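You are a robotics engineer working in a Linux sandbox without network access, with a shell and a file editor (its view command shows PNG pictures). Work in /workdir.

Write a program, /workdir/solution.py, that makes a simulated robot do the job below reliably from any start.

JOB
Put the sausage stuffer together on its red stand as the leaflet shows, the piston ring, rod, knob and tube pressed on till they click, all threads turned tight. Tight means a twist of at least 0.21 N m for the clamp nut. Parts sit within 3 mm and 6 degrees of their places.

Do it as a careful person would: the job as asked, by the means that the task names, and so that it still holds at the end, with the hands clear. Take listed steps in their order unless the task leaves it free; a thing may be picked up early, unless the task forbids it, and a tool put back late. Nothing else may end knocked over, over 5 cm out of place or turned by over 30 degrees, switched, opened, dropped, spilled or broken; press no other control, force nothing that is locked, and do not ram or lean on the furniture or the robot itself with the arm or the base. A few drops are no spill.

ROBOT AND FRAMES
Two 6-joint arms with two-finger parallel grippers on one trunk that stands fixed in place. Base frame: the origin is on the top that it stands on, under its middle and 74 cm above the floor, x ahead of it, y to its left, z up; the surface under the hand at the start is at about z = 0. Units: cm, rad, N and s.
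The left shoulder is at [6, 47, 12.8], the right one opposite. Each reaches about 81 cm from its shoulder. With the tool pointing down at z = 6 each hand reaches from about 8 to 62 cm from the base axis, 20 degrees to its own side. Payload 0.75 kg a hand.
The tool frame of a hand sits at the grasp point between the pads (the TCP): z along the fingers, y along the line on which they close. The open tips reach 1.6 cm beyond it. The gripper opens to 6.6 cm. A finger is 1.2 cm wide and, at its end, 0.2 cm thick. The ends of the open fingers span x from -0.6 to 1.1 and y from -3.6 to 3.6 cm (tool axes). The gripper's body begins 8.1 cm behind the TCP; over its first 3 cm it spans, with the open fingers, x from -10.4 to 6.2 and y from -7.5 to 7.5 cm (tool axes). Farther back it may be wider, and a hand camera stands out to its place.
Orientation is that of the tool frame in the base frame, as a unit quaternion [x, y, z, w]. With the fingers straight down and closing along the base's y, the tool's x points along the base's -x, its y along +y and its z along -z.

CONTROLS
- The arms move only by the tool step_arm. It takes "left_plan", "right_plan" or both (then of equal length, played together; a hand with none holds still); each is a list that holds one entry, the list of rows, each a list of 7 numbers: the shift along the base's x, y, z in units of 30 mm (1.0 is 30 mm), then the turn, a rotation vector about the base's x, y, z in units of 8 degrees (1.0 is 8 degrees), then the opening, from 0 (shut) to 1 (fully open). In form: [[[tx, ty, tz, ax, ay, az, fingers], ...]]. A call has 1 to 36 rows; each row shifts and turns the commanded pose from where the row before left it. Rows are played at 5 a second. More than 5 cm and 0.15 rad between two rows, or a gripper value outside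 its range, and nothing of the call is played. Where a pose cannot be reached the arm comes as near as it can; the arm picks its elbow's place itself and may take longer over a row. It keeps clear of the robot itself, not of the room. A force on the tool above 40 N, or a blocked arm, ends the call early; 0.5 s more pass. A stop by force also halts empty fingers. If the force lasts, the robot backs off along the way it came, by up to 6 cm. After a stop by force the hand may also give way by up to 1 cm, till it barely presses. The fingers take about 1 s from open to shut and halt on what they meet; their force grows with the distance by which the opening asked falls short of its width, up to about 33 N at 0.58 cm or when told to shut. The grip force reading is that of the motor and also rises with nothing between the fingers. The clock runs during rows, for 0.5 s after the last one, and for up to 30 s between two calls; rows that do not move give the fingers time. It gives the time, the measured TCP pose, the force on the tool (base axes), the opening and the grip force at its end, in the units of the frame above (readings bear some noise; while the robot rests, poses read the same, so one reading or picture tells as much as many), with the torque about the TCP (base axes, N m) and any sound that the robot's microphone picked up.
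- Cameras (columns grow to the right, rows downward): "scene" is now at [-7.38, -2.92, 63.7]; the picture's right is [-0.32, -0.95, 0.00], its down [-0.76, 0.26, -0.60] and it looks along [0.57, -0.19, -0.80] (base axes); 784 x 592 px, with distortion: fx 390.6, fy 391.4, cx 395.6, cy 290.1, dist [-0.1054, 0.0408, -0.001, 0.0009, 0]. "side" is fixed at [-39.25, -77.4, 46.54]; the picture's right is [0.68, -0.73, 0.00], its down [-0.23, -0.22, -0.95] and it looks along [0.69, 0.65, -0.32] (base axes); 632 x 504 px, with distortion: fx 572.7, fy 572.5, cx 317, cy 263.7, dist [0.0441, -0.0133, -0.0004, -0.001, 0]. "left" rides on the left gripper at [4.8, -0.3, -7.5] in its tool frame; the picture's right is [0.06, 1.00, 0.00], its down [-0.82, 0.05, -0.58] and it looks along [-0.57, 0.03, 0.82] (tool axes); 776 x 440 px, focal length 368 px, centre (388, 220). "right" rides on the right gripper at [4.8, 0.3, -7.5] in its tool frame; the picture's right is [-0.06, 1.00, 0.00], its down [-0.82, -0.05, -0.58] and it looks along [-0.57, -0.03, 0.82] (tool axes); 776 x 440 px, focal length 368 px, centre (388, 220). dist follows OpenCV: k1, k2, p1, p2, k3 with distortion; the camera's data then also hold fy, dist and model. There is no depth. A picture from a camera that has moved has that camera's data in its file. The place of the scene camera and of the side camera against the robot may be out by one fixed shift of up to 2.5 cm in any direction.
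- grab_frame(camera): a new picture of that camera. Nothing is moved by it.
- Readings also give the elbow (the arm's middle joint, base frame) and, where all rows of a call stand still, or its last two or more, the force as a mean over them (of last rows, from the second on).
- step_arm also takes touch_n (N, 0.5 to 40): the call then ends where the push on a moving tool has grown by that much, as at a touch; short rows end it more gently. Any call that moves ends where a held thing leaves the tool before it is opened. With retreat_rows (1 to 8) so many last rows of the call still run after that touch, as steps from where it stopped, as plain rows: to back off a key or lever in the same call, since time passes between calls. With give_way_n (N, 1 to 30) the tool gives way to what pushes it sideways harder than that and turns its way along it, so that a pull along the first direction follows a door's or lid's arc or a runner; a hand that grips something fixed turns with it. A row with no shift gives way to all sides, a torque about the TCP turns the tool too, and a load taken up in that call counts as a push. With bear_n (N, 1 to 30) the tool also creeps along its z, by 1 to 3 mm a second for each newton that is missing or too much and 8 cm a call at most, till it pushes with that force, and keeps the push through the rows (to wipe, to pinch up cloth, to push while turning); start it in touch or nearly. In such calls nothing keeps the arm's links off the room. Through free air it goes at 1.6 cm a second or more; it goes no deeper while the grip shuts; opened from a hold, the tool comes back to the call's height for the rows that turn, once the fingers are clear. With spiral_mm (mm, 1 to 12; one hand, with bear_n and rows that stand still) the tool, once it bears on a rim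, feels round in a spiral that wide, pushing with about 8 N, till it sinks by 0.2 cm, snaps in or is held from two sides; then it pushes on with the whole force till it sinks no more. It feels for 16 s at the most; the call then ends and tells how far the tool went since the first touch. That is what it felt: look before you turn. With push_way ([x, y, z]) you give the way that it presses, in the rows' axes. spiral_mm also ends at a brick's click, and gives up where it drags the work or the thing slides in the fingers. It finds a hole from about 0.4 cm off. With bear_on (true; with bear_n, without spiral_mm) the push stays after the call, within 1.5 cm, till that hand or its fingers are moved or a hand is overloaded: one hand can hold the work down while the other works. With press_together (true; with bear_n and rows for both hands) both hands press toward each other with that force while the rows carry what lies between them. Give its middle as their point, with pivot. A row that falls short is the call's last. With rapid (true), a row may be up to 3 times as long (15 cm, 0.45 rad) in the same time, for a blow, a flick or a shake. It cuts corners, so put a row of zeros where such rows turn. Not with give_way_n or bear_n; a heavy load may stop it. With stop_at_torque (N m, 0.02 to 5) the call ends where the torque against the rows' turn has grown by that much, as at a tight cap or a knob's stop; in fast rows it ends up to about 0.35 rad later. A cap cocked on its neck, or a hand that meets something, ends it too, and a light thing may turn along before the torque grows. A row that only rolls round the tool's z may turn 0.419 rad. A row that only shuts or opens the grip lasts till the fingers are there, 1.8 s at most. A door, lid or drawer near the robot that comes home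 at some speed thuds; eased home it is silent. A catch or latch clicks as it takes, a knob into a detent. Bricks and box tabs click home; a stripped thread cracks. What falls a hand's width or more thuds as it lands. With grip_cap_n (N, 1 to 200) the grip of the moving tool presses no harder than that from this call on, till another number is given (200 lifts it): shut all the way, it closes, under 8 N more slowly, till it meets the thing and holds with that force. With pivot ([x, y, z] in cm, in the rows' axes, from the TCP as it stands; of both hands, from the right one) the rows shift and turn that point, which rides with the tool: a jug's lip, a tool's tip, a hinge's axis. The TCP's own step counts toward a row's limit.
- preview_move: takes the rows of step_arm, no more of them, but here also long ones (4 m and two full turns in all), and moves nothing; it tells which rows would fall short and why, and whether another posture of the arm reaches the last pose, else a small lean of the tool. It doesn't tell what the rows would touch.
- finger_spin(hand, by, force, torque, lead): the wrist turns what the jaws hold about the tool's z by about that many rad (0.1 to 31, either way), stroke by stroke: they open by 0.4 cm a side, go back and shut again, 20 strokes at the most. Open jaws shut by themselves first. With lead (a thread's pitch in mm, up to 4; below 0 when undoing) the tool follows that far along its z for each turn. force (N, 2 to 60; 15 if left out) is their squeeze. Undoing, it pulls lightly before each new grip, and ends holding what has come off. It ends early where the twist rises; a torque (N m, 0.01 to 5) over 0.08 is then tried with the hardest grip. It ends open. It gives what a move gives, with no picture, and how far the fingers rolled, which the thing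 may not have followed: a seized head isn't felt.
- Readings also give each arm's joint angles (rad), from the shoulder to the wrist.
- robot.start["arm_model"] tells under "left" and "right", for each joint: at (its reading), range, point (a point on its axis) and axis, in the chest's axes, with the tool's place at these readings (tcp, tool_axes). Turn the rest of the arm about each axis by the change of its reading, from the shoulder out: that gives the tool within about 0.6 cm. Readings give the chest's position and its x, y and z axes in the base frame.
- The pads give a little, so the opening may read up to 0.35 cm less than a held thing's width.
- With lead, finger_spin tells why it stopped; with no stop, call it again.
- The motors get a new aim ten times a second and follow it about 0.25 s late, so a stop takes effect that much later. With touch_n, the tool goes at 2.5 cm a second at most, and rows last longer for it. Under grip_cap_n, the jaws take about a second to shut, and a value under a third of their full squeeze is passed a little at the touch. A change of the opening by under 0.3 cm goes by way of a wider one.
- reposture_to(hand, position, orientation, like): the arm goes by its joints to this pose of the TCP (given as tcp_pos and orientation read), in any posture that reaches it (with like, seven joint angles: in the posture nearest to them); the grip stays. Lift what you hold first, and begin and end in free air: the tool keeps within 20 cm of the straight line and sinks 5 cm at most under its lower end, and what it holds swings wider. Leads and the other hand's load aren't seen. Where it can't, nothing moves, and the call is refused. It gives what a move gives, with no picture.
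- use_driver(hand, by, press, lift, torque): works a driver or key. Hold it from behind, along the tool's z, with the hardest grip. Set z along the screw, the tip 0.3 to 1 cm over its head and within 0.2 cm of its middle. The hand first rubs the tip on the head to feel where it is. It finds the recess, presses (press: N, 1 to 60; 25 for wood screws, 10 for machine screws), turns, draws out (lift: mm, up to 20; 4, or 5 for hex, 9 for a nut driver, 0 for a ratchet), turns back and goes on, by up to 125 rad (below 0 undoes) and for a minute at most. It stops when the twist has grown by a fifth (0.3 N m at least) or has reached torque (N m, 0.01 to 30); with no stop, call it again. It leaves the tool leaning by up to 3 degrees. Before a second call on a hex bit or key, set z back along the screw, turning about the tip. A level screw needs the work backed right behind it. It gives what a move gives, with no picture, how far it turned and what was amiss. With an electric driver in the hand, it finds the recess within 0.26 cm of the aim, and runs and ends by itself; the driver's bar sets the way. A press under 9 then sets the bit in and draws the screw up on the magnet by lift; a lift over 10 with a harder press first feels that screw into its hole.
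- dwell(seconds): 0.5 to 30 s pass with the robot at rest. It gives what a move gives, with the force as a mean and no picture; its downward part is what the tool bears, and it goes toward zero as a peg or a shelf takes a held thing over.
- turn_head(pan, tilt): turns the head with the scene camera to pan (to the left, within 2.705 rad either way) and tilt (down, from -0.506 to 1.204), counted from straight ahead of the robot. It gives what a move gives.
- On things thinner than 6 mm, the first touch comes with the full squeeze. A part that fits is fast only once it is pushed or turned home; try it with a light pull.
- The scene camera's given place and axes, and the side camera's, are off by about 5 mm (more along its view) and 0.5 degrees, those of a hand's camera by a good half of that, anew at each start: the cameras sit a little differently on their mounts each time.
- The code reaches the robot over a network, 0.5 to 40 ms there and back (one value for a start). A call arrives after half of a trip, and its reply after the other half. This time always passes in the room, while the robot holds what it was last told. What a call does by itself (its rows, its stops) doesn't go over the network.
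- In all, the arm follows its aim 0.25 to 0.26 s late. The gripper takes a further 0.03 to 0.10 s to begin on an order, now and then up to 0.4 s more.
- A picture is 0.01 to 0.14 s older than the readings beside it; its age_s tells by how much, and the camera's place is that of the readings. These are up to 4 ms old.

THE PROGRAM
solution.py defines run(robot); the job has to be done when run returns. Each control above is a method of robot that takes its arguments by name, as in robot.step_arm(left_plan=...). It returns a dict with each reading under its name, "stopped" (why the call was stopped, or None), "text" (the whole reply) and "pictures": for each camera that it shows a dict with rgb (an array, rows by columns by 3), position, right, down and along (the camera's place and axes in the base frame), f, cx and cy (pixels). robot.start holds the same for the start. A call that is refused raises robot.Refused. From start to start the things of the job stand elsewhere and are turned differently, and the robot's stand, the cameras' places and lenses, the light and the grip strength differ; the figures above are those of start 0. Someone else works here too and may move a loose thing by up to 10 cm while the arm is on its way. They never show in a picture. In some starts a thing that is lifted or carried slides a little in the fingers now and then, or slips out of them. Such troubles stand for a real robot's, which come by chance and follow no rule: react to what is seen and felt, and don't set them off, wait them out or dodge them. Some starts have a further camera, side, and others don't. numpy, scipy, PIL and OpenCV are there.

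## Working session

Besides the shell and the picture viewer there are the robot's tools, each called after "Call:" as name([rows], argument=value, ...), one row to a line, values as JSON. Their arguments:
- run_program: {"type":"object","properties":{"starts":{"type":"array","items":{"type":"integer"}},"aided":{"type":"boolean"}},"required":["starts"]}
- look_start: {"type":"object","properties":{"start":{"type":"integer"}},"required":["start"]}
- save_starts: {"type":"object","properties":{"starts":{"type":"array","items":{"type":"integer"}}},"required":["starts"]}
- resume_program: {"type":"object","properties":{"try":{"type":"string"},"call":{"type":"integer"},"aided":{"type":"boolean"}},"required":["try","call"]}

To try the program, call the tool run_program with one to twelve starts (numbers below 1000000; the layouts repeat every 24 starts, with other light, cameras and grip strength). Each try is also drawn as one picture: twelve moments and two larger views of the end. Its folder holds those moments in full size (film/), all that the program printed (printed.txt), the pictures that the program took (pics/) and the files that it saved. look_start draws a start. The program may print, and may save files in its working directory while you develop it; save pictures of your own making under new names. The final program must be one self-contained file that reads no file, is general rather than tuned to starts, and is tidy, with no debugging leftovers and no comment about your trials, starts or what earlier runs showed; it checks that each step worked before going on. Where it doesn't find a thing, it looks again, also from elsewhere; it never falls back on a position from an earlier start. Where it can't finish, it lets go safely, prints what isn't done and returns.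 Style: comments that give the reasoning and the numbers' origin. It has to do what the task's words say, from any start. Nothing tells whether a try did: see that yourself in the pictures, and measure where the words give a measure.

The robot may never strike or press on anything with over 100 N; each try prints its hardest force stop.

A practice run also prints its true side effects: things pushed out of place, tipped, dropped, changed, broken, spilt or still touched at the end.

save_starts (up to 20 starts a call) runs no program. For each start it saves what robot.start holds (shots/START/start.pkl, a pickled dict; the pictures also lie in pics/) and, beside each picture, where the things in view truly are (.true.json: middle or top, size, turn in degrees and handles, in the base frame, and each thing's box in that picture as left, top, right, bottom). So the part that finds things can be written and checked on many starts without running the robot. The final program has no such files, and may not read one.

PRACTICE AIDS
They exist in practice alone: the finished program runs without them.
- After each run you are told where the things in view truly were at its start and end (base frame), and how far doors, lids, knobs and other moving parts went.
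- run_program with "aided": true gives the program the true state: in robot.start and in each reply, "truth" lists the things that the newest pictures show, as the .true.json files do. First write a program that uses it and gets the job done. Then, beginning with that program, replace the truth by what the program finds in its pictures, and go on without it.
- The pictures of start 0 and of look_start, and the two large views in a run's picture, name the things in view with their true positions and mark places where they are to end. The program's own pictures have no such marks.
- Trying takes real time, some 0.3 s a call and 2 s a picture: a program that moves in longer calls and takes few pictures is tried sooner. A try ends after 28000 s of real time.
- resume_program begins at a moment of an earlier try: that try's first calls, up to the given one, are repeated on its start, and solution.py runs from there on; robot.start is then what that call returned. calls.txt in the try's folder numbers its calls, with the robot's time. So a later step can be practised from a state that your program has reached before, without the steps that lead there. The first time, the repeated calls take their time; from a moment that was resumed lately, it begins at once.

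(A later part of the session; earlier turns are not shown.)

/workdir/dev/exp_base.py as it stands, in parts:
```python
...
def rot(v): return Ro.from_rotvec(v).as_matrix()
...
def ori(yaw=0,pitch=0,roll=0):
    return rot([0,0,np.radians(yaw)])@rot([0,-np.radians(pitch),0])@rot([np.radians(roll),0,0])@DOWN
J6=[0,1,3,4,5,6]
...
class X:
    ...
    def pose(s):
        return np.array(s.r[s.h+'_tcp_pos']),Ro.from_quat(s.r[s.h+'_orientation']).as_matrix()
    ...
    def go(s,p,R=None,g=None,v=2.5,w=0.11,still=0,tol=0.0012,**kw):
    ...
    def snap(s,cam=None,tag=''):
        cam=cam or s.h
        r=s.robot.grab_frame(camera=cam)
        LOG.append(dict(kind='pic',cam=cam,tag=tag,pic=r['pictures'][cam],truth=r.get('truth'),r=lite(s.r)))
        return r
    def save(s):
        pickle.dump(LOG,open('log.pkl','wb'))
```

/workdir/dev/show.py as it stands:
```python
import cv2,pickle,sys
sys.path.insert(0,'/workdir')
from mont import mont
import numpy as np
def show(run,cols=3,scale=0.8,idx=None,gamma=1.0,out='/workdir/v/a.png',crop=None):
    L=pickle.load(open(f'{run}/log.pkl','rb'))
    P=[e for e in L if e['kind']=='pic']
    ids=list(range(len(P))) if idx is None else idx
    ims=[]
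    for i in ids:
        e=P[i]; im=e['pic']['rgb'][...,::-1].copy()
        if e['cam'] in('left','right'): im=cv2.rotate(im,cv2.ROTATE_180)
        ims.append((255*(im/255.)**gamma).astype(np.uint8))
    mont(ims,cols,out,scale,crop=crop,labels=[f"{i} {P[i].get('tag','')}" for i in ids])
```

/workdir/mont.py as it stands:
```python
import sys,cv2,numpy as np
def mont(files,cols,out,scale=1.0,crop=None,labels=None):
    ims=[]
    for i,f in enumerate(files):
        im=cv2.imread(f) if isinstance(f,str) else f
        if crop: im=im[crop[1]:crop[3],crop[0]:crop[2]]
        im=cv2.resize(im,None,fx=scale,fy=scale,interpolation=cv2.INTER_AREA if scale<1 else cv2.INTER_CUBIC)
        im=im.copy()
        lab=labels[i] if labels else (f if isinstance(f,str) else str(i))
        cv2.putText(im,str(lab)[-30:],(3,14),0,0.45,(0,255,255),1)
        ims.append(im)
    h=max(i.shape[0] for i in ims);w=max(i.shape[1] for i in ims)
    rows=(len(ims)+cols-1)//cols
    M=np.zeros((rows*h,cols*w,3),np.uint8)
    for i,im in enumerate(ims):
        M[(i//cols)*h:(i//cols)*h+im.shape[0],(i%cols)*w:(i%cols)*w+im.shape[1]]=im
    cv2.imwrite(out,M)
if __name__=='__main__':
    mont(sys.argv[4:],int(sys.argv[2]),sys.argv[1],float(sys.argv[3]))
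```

View /workdir/v/a.png

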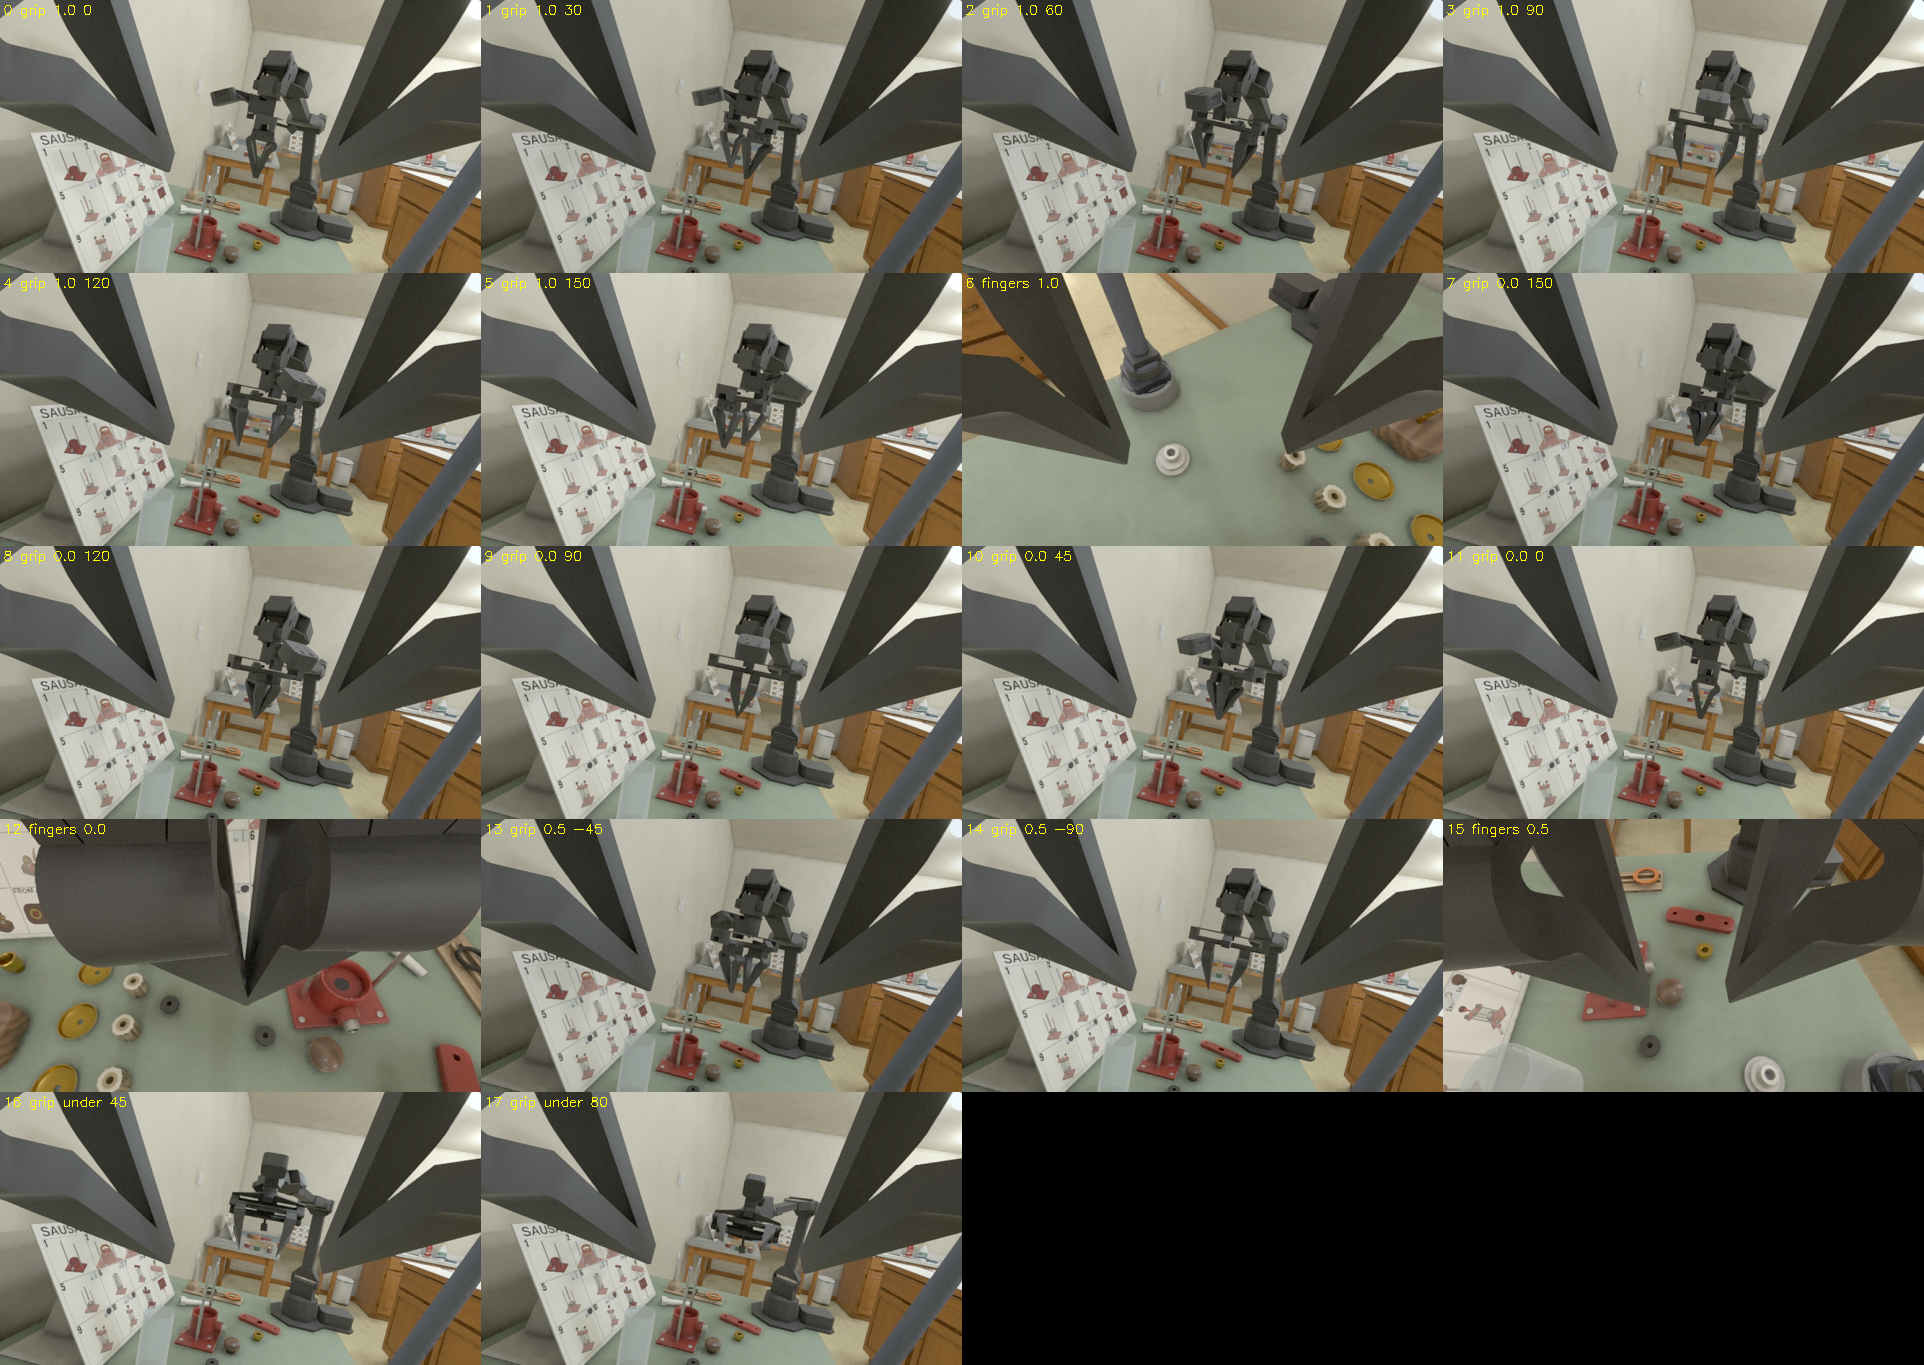

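```bash
cd /workdir; cat dev/exp_base.py - > solution.py <<'E'
CAMP=np.array([4.8,0.3,-7.5]); CAMA=np.array([-0.57,-0.03,0.82])
def run(robot):
    x=X(robot); l=X(robot,'left'); t0=time.time()
    T={}
    for t in robot.start['truth']: T.setdefault(t['name'],np.array(t['centre']))
    def fine(a,p,R,n=2,**kw):
        for i in range(n):
            if not a.go(p,R,**kw): return False
        return True
    fine(x,[25,-5,28],ori(0))
    fine(l,[25,16,34.5],ori(-90,55))
    for g,yaws in ((1.0,(0,45,90)),(0.0,(90,45,0)),(0.5,(-45,-90))):
        for yaw in yaws:
            if fine(x,[25,-5,28],ori(yaw),2,g=g,still=2):
                l.r=x.r; l.snap(tag=f'grip {g} {yaw}')
    fine(x,[25,-5,34],ori(0),g=1.0)
    for yaw,pitch in ((90,85),):
        if fine(x,[25,2,37],ori(yaw,pitch),1):
            l.r=x.r; l.snap(tag=f'grip under {pitch}')
    fine(x,[25,-5,34],ori(0),g=1.0)
    l.go([30,45,36],ori(0))
    def look(name,yaw,pitch,dist,off=(0,0,0),up=True):
        R=ori(yaw,pitch); c=T[name]+off
        p=c-R@(CAMP+CAMA*dist)
        if up:
            P,Q=x.pose(); x.go([P[0],P[1],max(P[2],23)],Q); x.go([p[0],p[1],max(p[2],23)],R)
        if fine(x,p,R,1): x.snap(tag=f'{name} {yaw} {pitch}')
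    look('piston',60,-10,16); look('piston',60,25,18,up=False); look('piston',60,35,20,(0,0,1),up=False)
    look('guide bush',60,-10,14); look('guide bush',60,30,18,up=False)
    look('yoke bar',60,-25,20); look('yoke bar',60,10,18,up=False)
    look('palm knob',60,25,17);
    look('clamp nut',70,-10,13); look('clamp nut',70,15,15,up=False)
    look('stuffer barrel',50,-20,26);look('stuffer barrel',60,10,24,up=False)
    look('base seal',0,-20,16);look('base seal',0,10,17,up=False)
    look('piston ring',0,-10,19,up=False)
    look('push rod',0,15,20,(0,0,4)); look('push rod',0,15,22,(0,0,-3),up=False)
    look('stuffing tube',0,-10,19); look('stuffing tube',20,15,20,up=False)
    x.save()
E
```

```text
(no output)
```

Call:
run_program(starts=[0], aided=true)

```text
start 0: the program ran to its end; ended at 106 s after 82 calls; force stops 1, the hardest at 40 N; side effects: none; picture: runs/006_start0/film.png
truly, at the start (base frame, cm): base seal middle [31.4, -47.0, 2.0], turned 89.0 degrees; stuffer barrel middle [42.1, -4.0, 6.3], turned -154.0 degrees; piston middle [14.8, -3.5, 1.7], turned 92.0 degrees; yoke bar middle [20.2, -33.0, 0.6], turned -20.0 degrees; guide bush middle [20.3, -24.4, 1.0], turned 6.0 degrees; piston ring middle [40.7, -47.3, 2.1], turned 89.0 degrees; push rod middle [48.2, -47.5, 8.3], turned 89.0 degrees; clamp nut middle [30.0, -8.6, 0.8], turned -50.0 degrees; clamp nut middle [36.0, 5.9, 0.8], turned 88.0 degrees; palm knob middle [26.8, -16.4, 1.7], turned 33.0 degrees; stuffing tube middle [43.2, -35.6, 1.2], turned -60.0 degrees; walnut base middle [32.4, 41.7, 5.7], turned -90.0 degrees; candle middle [29.9, 67.0, 4.4], turned 90.0 degrees; candle middle [36.9, 67.0, 4.4], turned 90.0 degrees; candle cup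 middle [45.4, 34.2, 1.6], turned 90.0 degrees; candle middle [43.9, 67.0, 4.4], turned 90.0 degrees
truly, at the end (base frame, cm): base seal middle [31.4, -47.0, 2.0], turned 89.0 degrees; stuffer barrel middle [42.1, -4.0, 6.3], turned -154.0 degrees; piston middle [14.8, -3.5, 1.7], turned 92.0 degrees; yoke bar middle [20.2, -33.0, 0.6], turned -20.0 degrees; guide bush middle [20.3, -24.4, 1.0], turned 6.0 degrees; piston ring middle [40.7, -47.3, 2.1], turned 89.0 degrees; push rod middle [48.2, -47.5, 8.3], turned 89.0 degrees; clamp nut middle [30.0, -8.6, 0.8], turned -50.0 degrees; clamp nut middle [36.0, 5.9, 0.8], turned 88.0 degrees; palm knob middle [26.8, -16.4, 1.7], turned 33.0 degrees; stuffing tube middle [43.2, -35.6, 1.2], turned -60.0 degrees; parts rest middle [39.2, -47.2, 1.9], turned -1.0 degrees; leaflet middle [61.1, -18.5, 13.3], turned -88.0 degrees; walnut base middle [32.4, 41.7, 5.7], turned -90.0 degrees; candle middle [29.9, 67.0, 4.4], turned 90.0 degrees; candle cup middle [45.4, 34.2, 1.6], turned 90.0 degrees
unreachable [25, -5, 34] [ 1.15  0.62  0.29 -0.    2.23  1.67]
unreachable [25, 2, 37] [1.04 0.67 0.36 0.33 2.2  3.13]
unreachable [25, -5, 34] [ 1.15  0.62  0.29 -0.    2.23  1.67]
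unreachable [np.float64(38.71826648591188), np.float64(-7.283445627717761), 23] None
unreachable [38.72 -7.28 22.71] None
STOP stopped in row 4 (right hand): the force on the tool passed its limit at 40 N (the readings are from after the stop); the commanded pose is now the measured one
```

```bash
cd /workdir; python3 -c "
import sys;sys.path.insert(0,'dev')
from show import *
show('runs/006_start0',4,1.25,idx=range(8),gamma=0.6,crop=(200,0,580,400))
show('runs/006_start0',4,0.62,idx=range(8,26),gamma=0.7,out='v/b.png')
L=pickle.load(open('runs/006_start0/log.pkl','rb'))
for e in L:
    if e['kind']=='move' and e['r']['stopped']: print(e['p'],e['r']['text'])
    if e['kind']=='pic': print(e['tag'])
"
```

```text
grip 1.0 0
grip 1.0 45
grip 1.0 90
grip 0.0 90
grip 0.0 45
grip 0.0 0
grip 0.5 -45
grip 0.5 -90
piston 60 -10
piston 60 25
piston 60 35
guide bush 60 -10
guide bush 60 30
yoke bar 60 -25
yoke bar 60 10
palm knob 60 25
clamp nut 70 -10
clamp nut 70 15
[ 36.30620551 -13.19514643  16.75296261] t: 84.3
left_tcp_pos: [30.39, 45.04, 35.85]
left_orientation: [-0.002, 1.0, 0.0, -0.006]
left_force: [-1.4, 0.1, -3.7]
left_ft_torque: [0.0, -0.18, 0.01]
left_gripper_width: 6.6
left_finger_force: 0.1
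left_joint angles: [0.08, -0.279, 0.0, 1.419, 0.002, 2.014, 0.084]
left_elbow: [3.5, 47.2, 43.3]
right_tcp_pos: [32.08, -12.73, 20.58]
right_orientation: [-0.503, 0.856, 0.07, 0.091]
right_force: [-1.3, 0.3, 0.0]
right_ft_torque: [0.05, -0.17, -0.08]
right_gripper_width: 6.58
right_finger_force: 0.1
right_joint angles: [0.888, 0.096, 0.0, 1.545, 0.07, 1.283, -0.187]
right_elbow: [11.49, -40.18, 42.1]
right joints allow a turn about the tool's z of: [3.142, -2.793]
chest position: [-0.01, -0.03, 12.79]
chest axes: [[1.0, 0.0001, 0.0], [-0.0001, 1.0, 0.0], [0.0, 0.0, 1.0]]
head pan, tilt: [-0.326, 0.93]
stops so far: 1, the hardest at 40 N
stopped in row 4 (right hand): the force on the tool passed its limit at 40 N (the readings are from after the stop); the commanded pose is now the measured one
stuffer barrel 60 10
base seal 0 -20
base seal 0 10
piston ring 0 -10
push rod 0 15
push rod 0 15
stuffing tube 0 -10
stuffing tube 20 15
```

View /workdir/v/a.png

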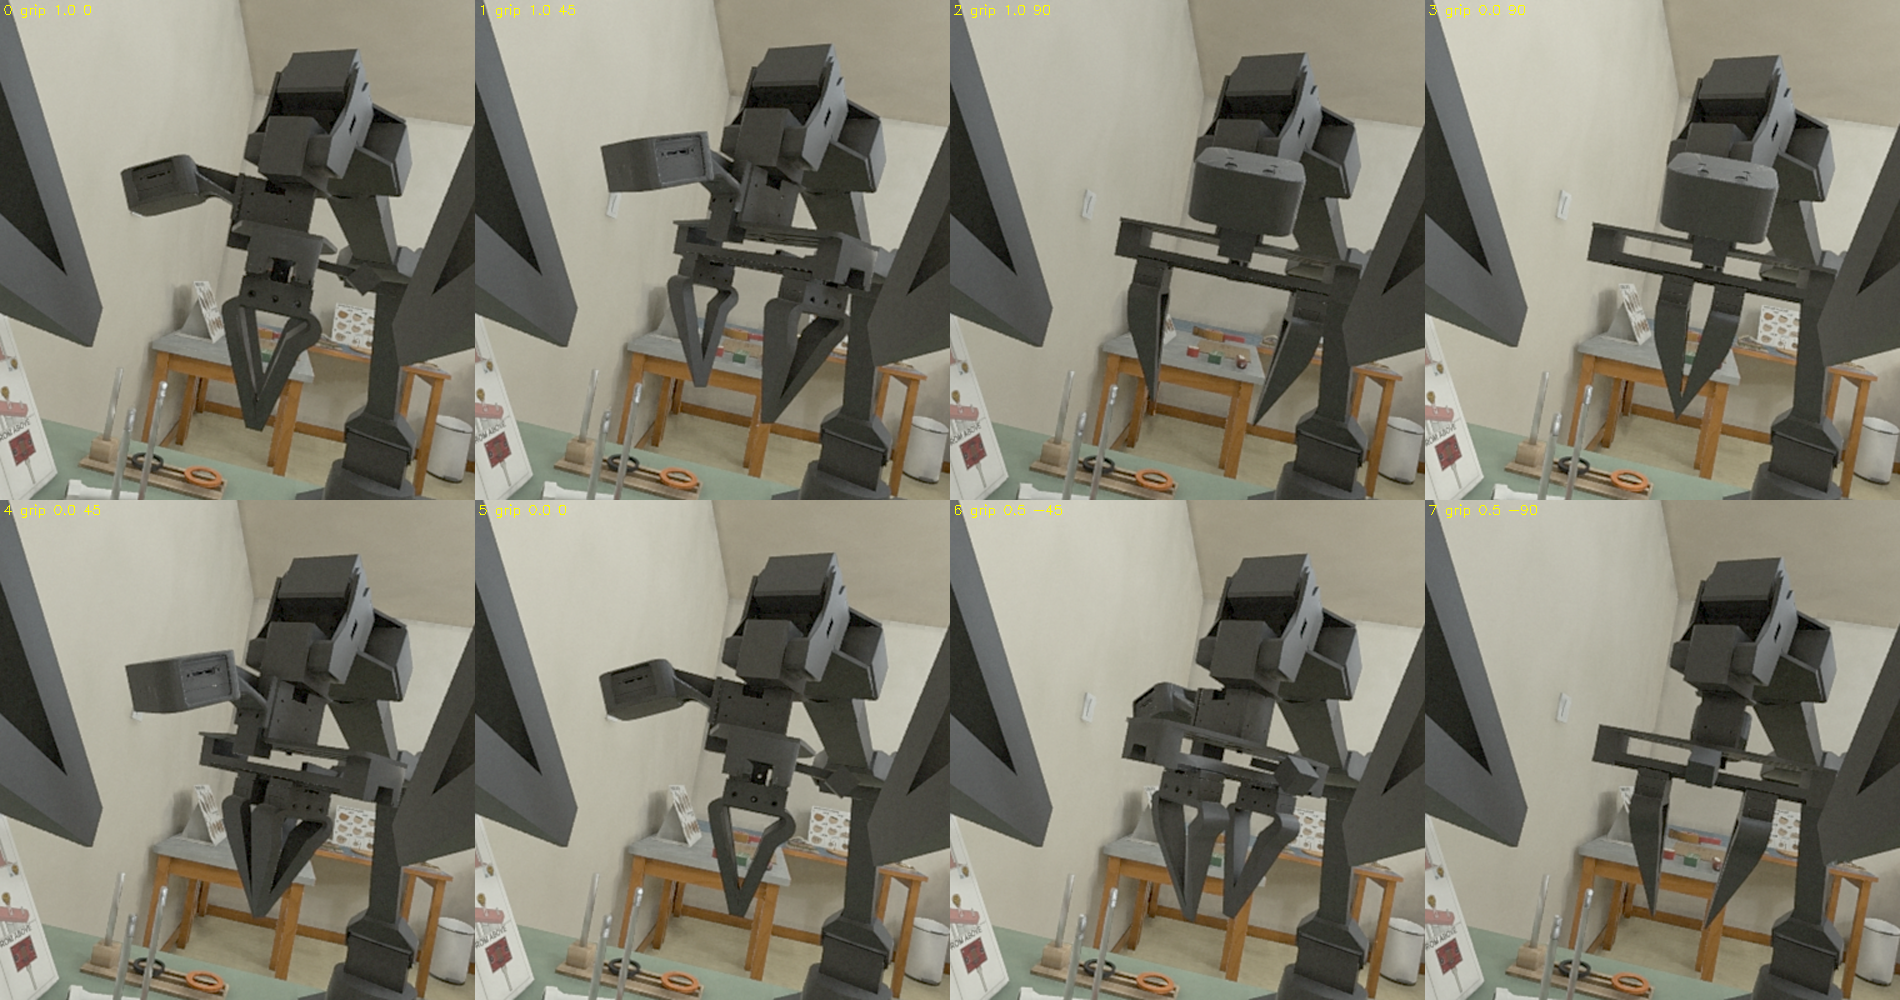

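View /workdir/v/b.png

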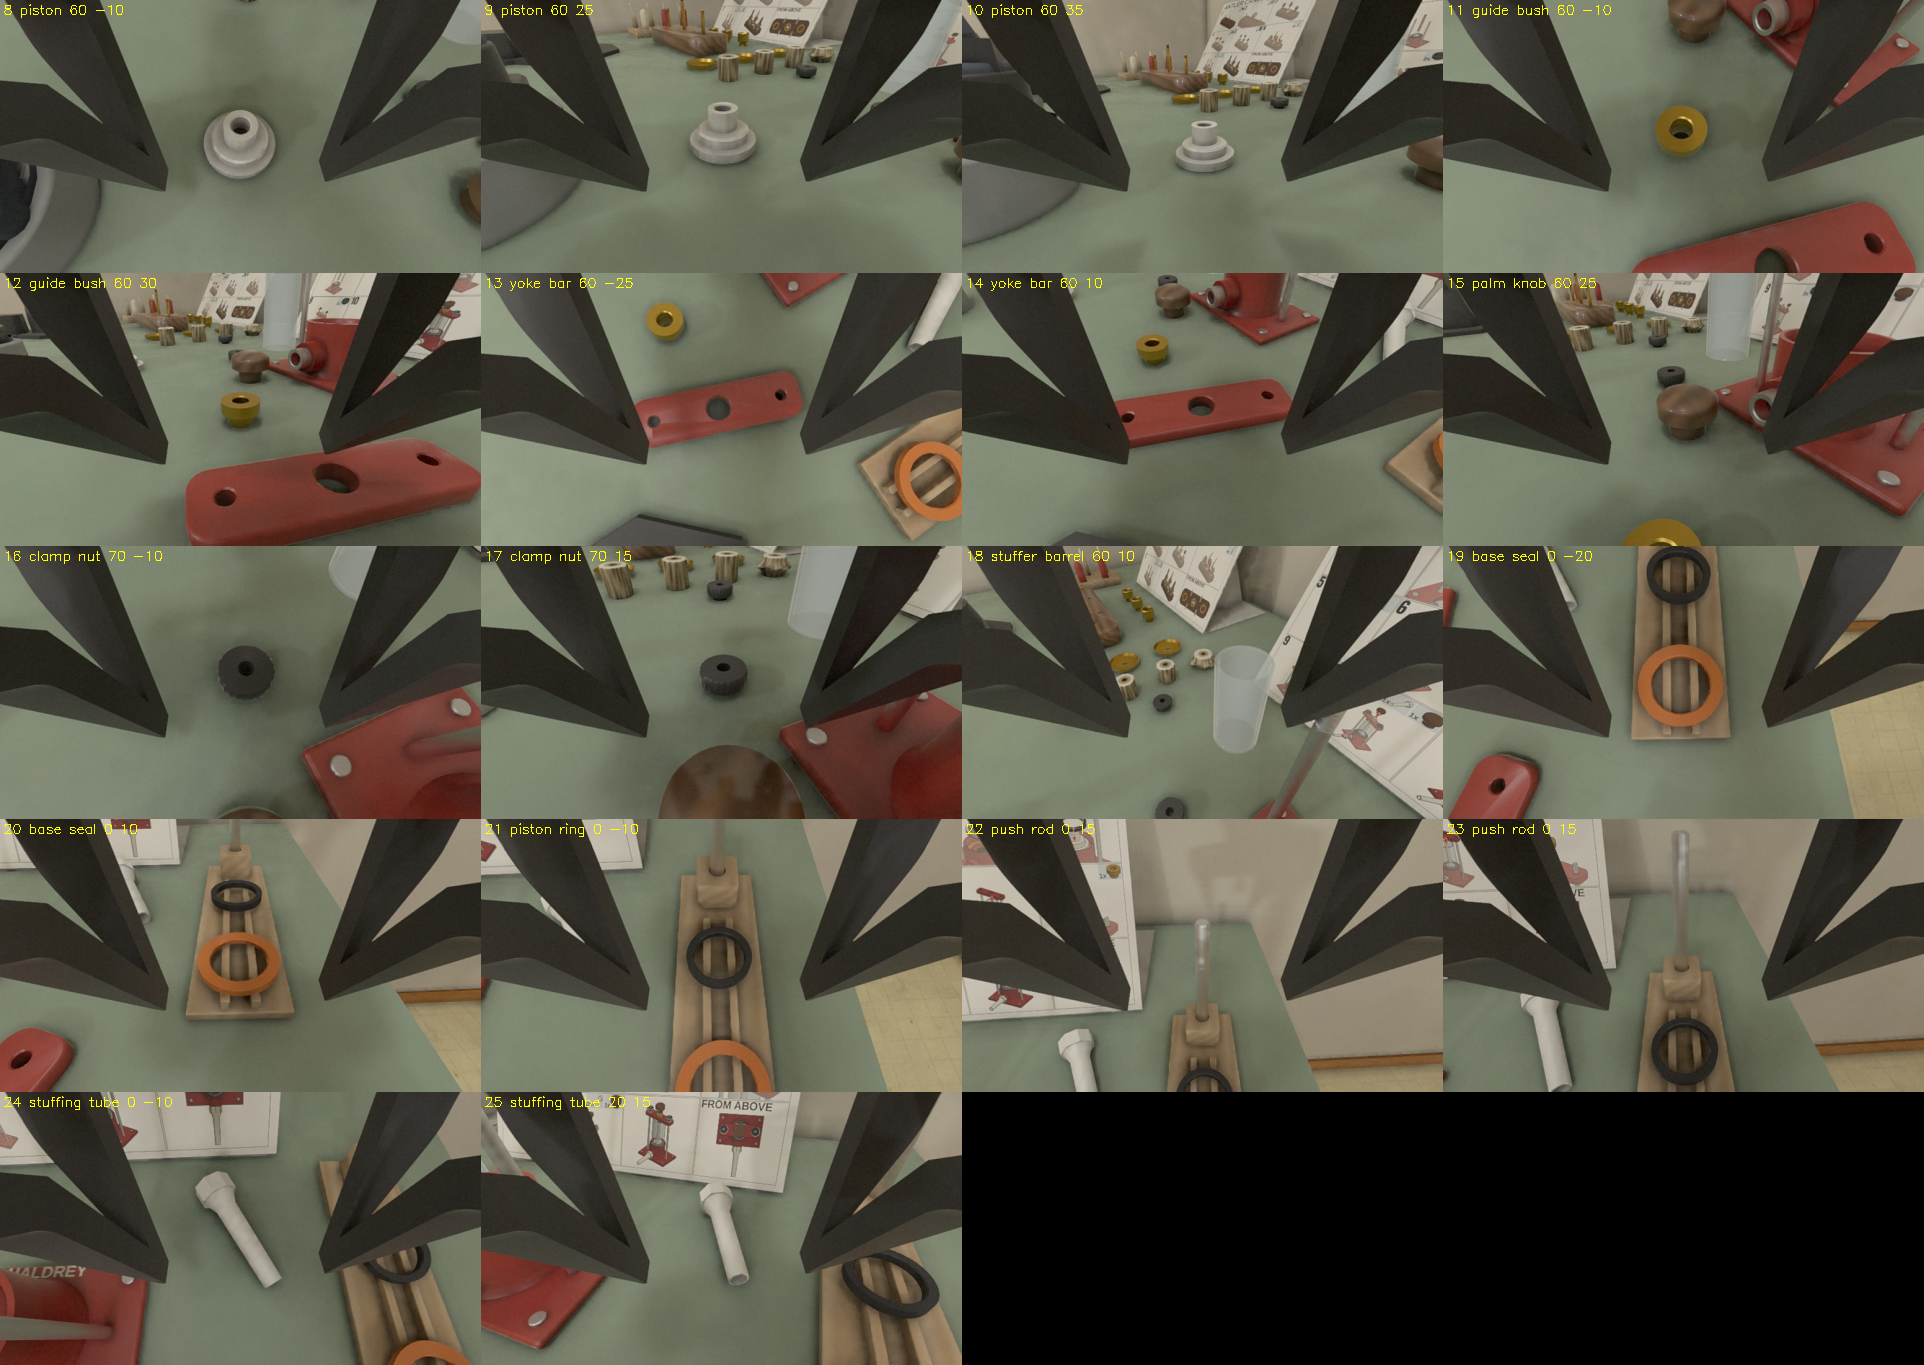

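```bash
cd /workdir; cat > dev/boxpnp.py <<'E'
import sys,pickle;sys.path.insert(0,'/workdir/dev')
from exp_base import *
from scipy.optimize import least_squares
def cam_of(p):
    R=np.array([p['right'],p['down'],p['along']]).T
    return np.array(p['position']),Ro.from_matrix(R).as_matrix()
def proj(c,R,X,f=368,cx=388,cy=220):
    Y=(X-c)@R
    return np.stack([f*Y[...,0]/Y[...,2]+cx,f*Y[...,1]/Y[...,2]+cy],-1)
a=np.linspace(0,2*np.pi,48)
def cyl(pr): return np.concatenate([np.c_[r*np.cos(a),r*np.sin(a),z+0*a] for r,z in pr])
SH={'base seal':[(2.95,-.25),(2.95,.25)],'piston ring':[(2.58,-.35),(2.58,.35)],'clamp nut':[(1.47,-.8),(1.47,.8)],'stuffer barrel':[(3,-6.25),(3,6.25)],'guide bush':[(1.47,1),(1.47,0),(1,-1)],'piston':[(2.6,-1.7),(2.6,-1.1),(1.1,1.7)],'palm knob':[(2.2,0),(2.2,1),(1.2,-1.65),(.5,1.65)],'candle cup':[(1.5,1.6),(1,-1.6)],'antler sleeve':[(1.5,1.7),(1.5,-1.7)],'drip pan':[(2.8,.5)]}
def pnp(e):
    c,R=cam_of(e['pic']); obs=[]
    for t in e['truth']:
        if 'box' in t and t['name'] in SH:
            b=np.array(t['box'],float)
            obs.append((cyl(SH[t['name']])+t['centre'],b,(b>1)&(b<[774,438,774,438])))
    def res(x):
        out=[x[:3]/1.0,x[3:]/0.1]
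        for X,b,m in obs:
            u=proj(c+x[:3],rot(x[3:])@R,X); out.append((np.r_[u.min(0),u.max(0)]-b)[m])
        return np.concatenate(out)
    x=least_squares(res,np.zeros(6),loss='soft_l1',f_scale=3).x
    s=least_squares(res,x,loss='cauchy',f_scale=1.5)
    return s.x,len(obs),np.median(np.abs(s.fun[6:])) if obs else 0
if __name__=='__main__':
  for run in sys.argv[1:]:
    L=pickle.load(open(run+'/log.pkl','rb'))
    for e in L:
        if e['kind']=='pic' and e['cam']=='right':
            x,n,r=pnp(e); c,R=cam_of(e['pic'])
            print(n,'%.2f'%r,x[:3]*10,np.degrees(x[3:]),'camframe',np.degrees(R.T@x[3:]),np.array(e['r']['right_joint angles'])[J6])
E
python3 dev/boxpnp.py runs/004_start0
```

```text
0 0.00 [0. 0. 0.] [0. 0. 0.] camframe [0. 0. 0.] [ 0.94 -0.05  1.55 -0.01  1.66  0.94]
0 0.00 [0. 0. 0.] [0. 0. 0.] camframe [0. 0. 0.] [0.66 0.3  1.03 0.24 2.07 0.75]
0 0.00 [0. 0. 0.] [0. 0. 0.] camframe [0. 0. 0.] [ 1.33 -0.25  1.84 -0.26  1.51  1.33]
0 0.00 [0. 0. 0.] [0. 0. 0.] camframe [0. 0. 0.] [ 0.76 -0.19  1.68  0.01  1.65  0.16]
0 0.00 [0. 0. 0.] [0. 0. 0.] camframe [0. 0. 0.] [ 0.58 -0.14  1.63  0.01  1.66 -0.64]
0 0.00 [0. 0. 0.] [0. 0. 0.] camframe [0. 0. 0.] [ 0.79  0.27  1.08 -0.25  2.04 -0.86]
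0 0.00 [0. 0. 0.] [0. 0. 0.] camframe [0. 0. 0.] [ 0.51 -0.02  1.51  0.01  1.68 -1.06]
0 0.00 [0. 0. 0.] [0. 0. 0.] camframe [0. 0. 0.] [ 0.48  0.07  1.38  0.01  1.71 -1.44]
0 0.00 [0. 0. 0.] [0. 0. 0.] camframe [0. 0. 0.] [ 0.73  0.36  0.94 -0.01  2.19 -0.06]
0 0.00 [0. 0. 0.] [0. 0. 0.] camframe [0. 0. 0.] [ 0.99  0.15  1.3  -0.01  1.71  1.6 ]
0 0.00 [0. 0. 0.] [0. 0. 0.] camframe [0. 0. 0.] [ 0.95  0.35  0.99 -0.02  1.81  2.16]
0 0.00 [0. 0. 0.] [0. 0. 0.] camframe [0. 0. 0.] [0.67 0.12 1.33 0.26 1.52 2.25]
0 0.00 [0. 0. 0.] [0. 0. 0.] camframe [0. 0. 0.] [ 0.9   0.65  0.33 -0.02  2.17  2.45]
0 0.00 [0. 0. 0.] [0. 0. 0.] camframe [0. 0. 0.] [0.62 0.22 1.19 0.34 1.8  1.49]
0 0.00 [0. 0. 0.] [0. 0. 0.] camframe [0. 0. 0.] [0.56 0.44 0.76 0.45 2.19 1.21]
0 0.00 [0. 0. 0.] [0. 0. 0.] camframe [0. 0. 0.] [ 1.18 -0.24  1.52 -0.09  1.66  1.53]
0 0.00 [0. 0. 0.] [0. 0. 0.] camframe [0. 0. 0.] [ 1.15 -0.26  2.12 -0.1   1.05  1.55]
0 0.00 [0. 0. 0.] [0. 0. 0.] camframe [0. 0. 0.] [ 0.85 -0.39  2.26  0.11  1.07  0.65]
0 0.00 [0. 0. 0.] [0. 0. 0.] camframe [0. 0. 0.] [ 1.23  0.    1.86 -0.23  1.16  2.2 ]
0 0.00 [0. 0. 0.] [0. 0. 0.] camframe [0. 0. 0.] [ 1.58 -0.18  2.38 -0.68  0.91  2.35]
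0 0.00 [0. 0. 0.] [0. 0. 0.] camframe [0. 0. 0.] [ 1.59 -0.45  2.77 -1.04  0.68  2.35]
0 0.00 [0. 0. 0.] [0. 0. 0.] camframe [0. 0. 0.] [ 1.69  0.22  2.03 -0.76  1.2   2.75]
```

```bash
cd /workdir; python3 - <<'E'
import pickle
L=pickle.load(open('runs/004_start0/log.pkl','rb'))
P=[e for e in L if e['kind']=='pic']
for t in P[0]['truth']: print(t)
print(P[0]['pic'].keys())
L=pickle.load(open('runs/006_start0/log.pkl','rb'))
S={}
for e in L:
    for t in (e.get('truth') or []): S[t['name']]=t
for k,t in S.items(): print(t)
E
ls runs/004_start0/pics | head -20
```

```text
{'name': 'base seal', 'centre': [31.4, -47.0, 2.0], 'size': [6.0, 5.8, 0.5], 'yaw': 89.0, 'tilt': 0, 'foot_top_z': [1.7, 2.2]}
{'name': 'stuffer barrel', 'centre': [42.1, -4.0, 6.3], 'size': [6.0, 6.0, 12.5], 'yaw': -154.0, 'tilt': 0, 'foot_top_z': [0.0, 12.5]}
{'name': 'piston', 'centre': [14.8, -3.5, 1.7], 'size': [5.2, 5.2, 3.4], 'yaw': 92.0, 'tilt': 0, 'foot_top_z': [0.0, 3.4]}
{'name': 'yoke bar', 'centre': [20.2, -33.0, 0.6], 'size': [14.2, 4.0, 1.2], 'yaw': -20.0, 'tilt': 0, 'foot_top_z': [0.0, 1.2]}
{'name': 'guide bush', 'centre': [20.3, -24.4, 1.0], 'size': [3.0, 2.9, 2.0], 'yaw': 6.0, 'tilt': 0, 'foot_top_z': [0.0, 2.0]}
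{'name': 'piston ring', 'centre': [40.7, -47.3, 2.1], 'size': [5.2, 5.1, 0.7], 'yaw': 89.0, 'tilt': 0, 'foot_top_z': [1.7, 2.4]}
{'name': 'push rod', 'centre': [48.2, -47.5, 8.3], 'size': [1.2, 1.2, 15.0], 'yaw': 89.0, 'tilt': 0, 'foot_top_z': [0.8, 15.8]}
{'name': 'clamp nut', 'centre': [30.0, -8.6, 0.8], 'size': [3.0, 2.9, 1.6], 'yaw': -50.0, 'tilt': 0, 'foot_top_z': [0.0, 1.6]}
{'name': 'clamp nut', 'centre': [36.0, 5.9, 0.8], 'size': [3.0, 2.9, 1.6], 'yaw': 88.0, 'tilt': 0, 'foot_top_z': [0.0, 1.6]}
{'name': 'palm knob', 'centre': [26.8, -16.4, 1.7], 'size': [4.4, 4.4, 3.3], 'yaw': 33.0, 'tilt': 0, 'foot_top_z': [0.0, 3.3]}
{'name': 'stuffing tube', 'centre': [43.2, -35.6, 1.2], 'size': [3.3, 3.3, 10.0], 'yaw': -60.0, 'tilt': 95, 'foot_top_z': [-1.4, 3.8]}
{'name': 'walnut base', 'centre': [32.4, 41.7, 5.7], 'size': [29.0, 9.5, 11.3], 'yaw': -90.0, 'tilt': 0, 'foot_top_z': [0.0, 11.3]}
{'name': 'candle', 'centre': [29.9, 67.0, 4.4], 'size': [2.2, 2.2, 7.7], 'yaw': 90.0, 'tilt': 0, 'foot_top_z': [0.5, 8.2]}
{'name': 'candle', 'centre': [36.9, 67.0, 4.4], 'size': [2.2, 2.2, 7.7], 'yaw': 90.0, 'tilt': 0, 'foot_top_z': [0.5, 8.2]}
{'name': 'leaflet', 'centre': [61.1, -18.5, 13.3], 'size': [42.0, 19.3, 26.5], 'yaw': -88.0, 'tilt': 0, 'foot_top_z': [0.0, 26.5]}
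{'name': 'candle cup', 'centre': [45.4, 34.2, 1.6], 'size': [3.0, 3.0, 3.2], 'yaw': 90.0, 'tilt': 0, 'foot_top_z': [0.0, 3.2]}
dict_keys(['position', 'right', 'down', 'along', 'f', 'cx', 'cy', 'age_s', 'rgb'])
{'name': 'base seal', 'centre': [31.4, -47.0, 2.0], 'size': [6.0, 5.8, 0.5], 'yaw': 89.0, 'tilt': 0, 'foot_top_z': [1.7, 2.2]}
{'name': 'stuffer barrel', 'centre': [42.1, -4.0, 6.3], 'size': [6.0, 6.0, 12.5], 'yaw': -154.0, 'tilt': 0, 'foot_top_z': [0.0, 12.5]}
{'name': 'piston', 'centre': [14.8, -3.5, 1.7], 'size': [5.2, 5.2, 3.4], 'yaw': 92.0, 'tilt': 0, 'foot_top_z': [0.0, 3.4]}
{'name': 'yoke bar', 'centre': [20.2, -33.0, 0.6], 'size': [14.2, 4.0, 1.2], 'yaw': -20.0, 'tilt': 0, 'foot_top_z': [0.0, 1.2]}
{'name': 'guide bush', 'centre': [20.3, -24.4, 1.0], 'size': [3.0, 2.9, 2.0], 'yaw': 6.0, 'tilt': 0, 'foot_top_z': [0.0, 2.0]}
{'name': 'piston ring', 'centre': [40.7, -47.3, 2.1], 'size': [5.2, 5.1, 0.7], 'yaw': 89.0, 'tilt': 0, 'foot_top_z': [1.7, 2.4]}
{'name': 'push rod', 'centre': [48.2, -47.5, 8.3], 'size': [1.2, 1.2, 15.0], 'yaw': 89.0, 'tilt': 0, 'foot_top_z': [0.8, 15.8]}
{'name': 'clamp nut', 'centre': [36.0, 5.9, 0.8], 'size': [3.0, 2.9, 1.6], 'yaw': 88.0, 'tilt': 0, 'foot_top_z': [0.0, 1.6]}
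{'name': 'palm knob', 'centre': [26.8, -16.4, 1.7], 'size': [4.4, 4.4, 3.3], 'yaw': 33.0, 'tilt': 0, 'foot_top_z': [0.0, 3.3]}
{'name': 'stuffing tube', 'centre': [43.2, -35.6, 1.2], 'size': [3.3, 3.3, 10.0], 'yaw': -60.0, 'tilt': 95, 'foot_top_z': [-1.4, 3.8]}
{'name': 'antler sleeve', 'centre': [39.4, 11.5, 1.7], 'size': [3.1, 2.9, 3.4], 'yaw': -170.0, 'tilt': 0, 'foot_top_z': [0.0, 3.4]}
{'name': 'drip pan', 'centre': [25.4, 19.7, 0.6], 'size': [5.6, 5.6, 1.1], 'yaw': 90.0, 'tilt': 0, 'foot_top_z': [0.0, 1.1]}
{'name': 'walnut base', 'centre': [32.4, 41.7, 5.7], 'size': [29.0, 9.5, 11.3], 'yaw': -90.0, 'tilt': 0, 'foot_top_z': [0.0, 11.3]}
{'name': 'candle', 'centre': [29.9, 67.0, 4.4], 'size': [2.2, 2.2, 7.7], 'yaw': 90.0, 'tilt': 0, 'foot_top_z': [0.5, 8.2]}
{'name': 'parts rest', 'centre': [39.2, -47.2, 1.9], 'size': [23.0, 7.2, 3.8], 'yaw': -1.0, 'tilt': 0, 'foot_top_z': [0.0, 3.8]}
{'name': 'candle cup', 'centre': [45.4, 34.2, 1.6], 'size': [3.0, 3.0, 3.2], 'yaw': 90.0, 'tilt': 0, 'foot_top_z': [0.0, 3.2]}
{'name': 'leaflet', 'centre': [61.1, -18.5, 13.3], 'size': [42.0, 19.3, 26.5], 'yaw': -88.0, 'tilt': 0, 'foot_top_z': [0.0, 26.5]}
{'name': 'knobbly antler crown', 'centre': [46.9, 11.5, 1.3], 'size': [4.8, 4.6, 2.6], 'yaw': 90.0, 'tilt': 0, 'foot_top_z': [0.0, 2.6]}
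000_left.json
000_left.png
000_right.json
000_right.png
000_scene.json
000_scene.png
000_side.json
000_side.png
094_right.json
094_right.png
096_right.json
096_right.png
099_right.json
099_right.png
101_right.json
101_right.png
103_right.json
103_right.png
106_right.json
106_right.png
```

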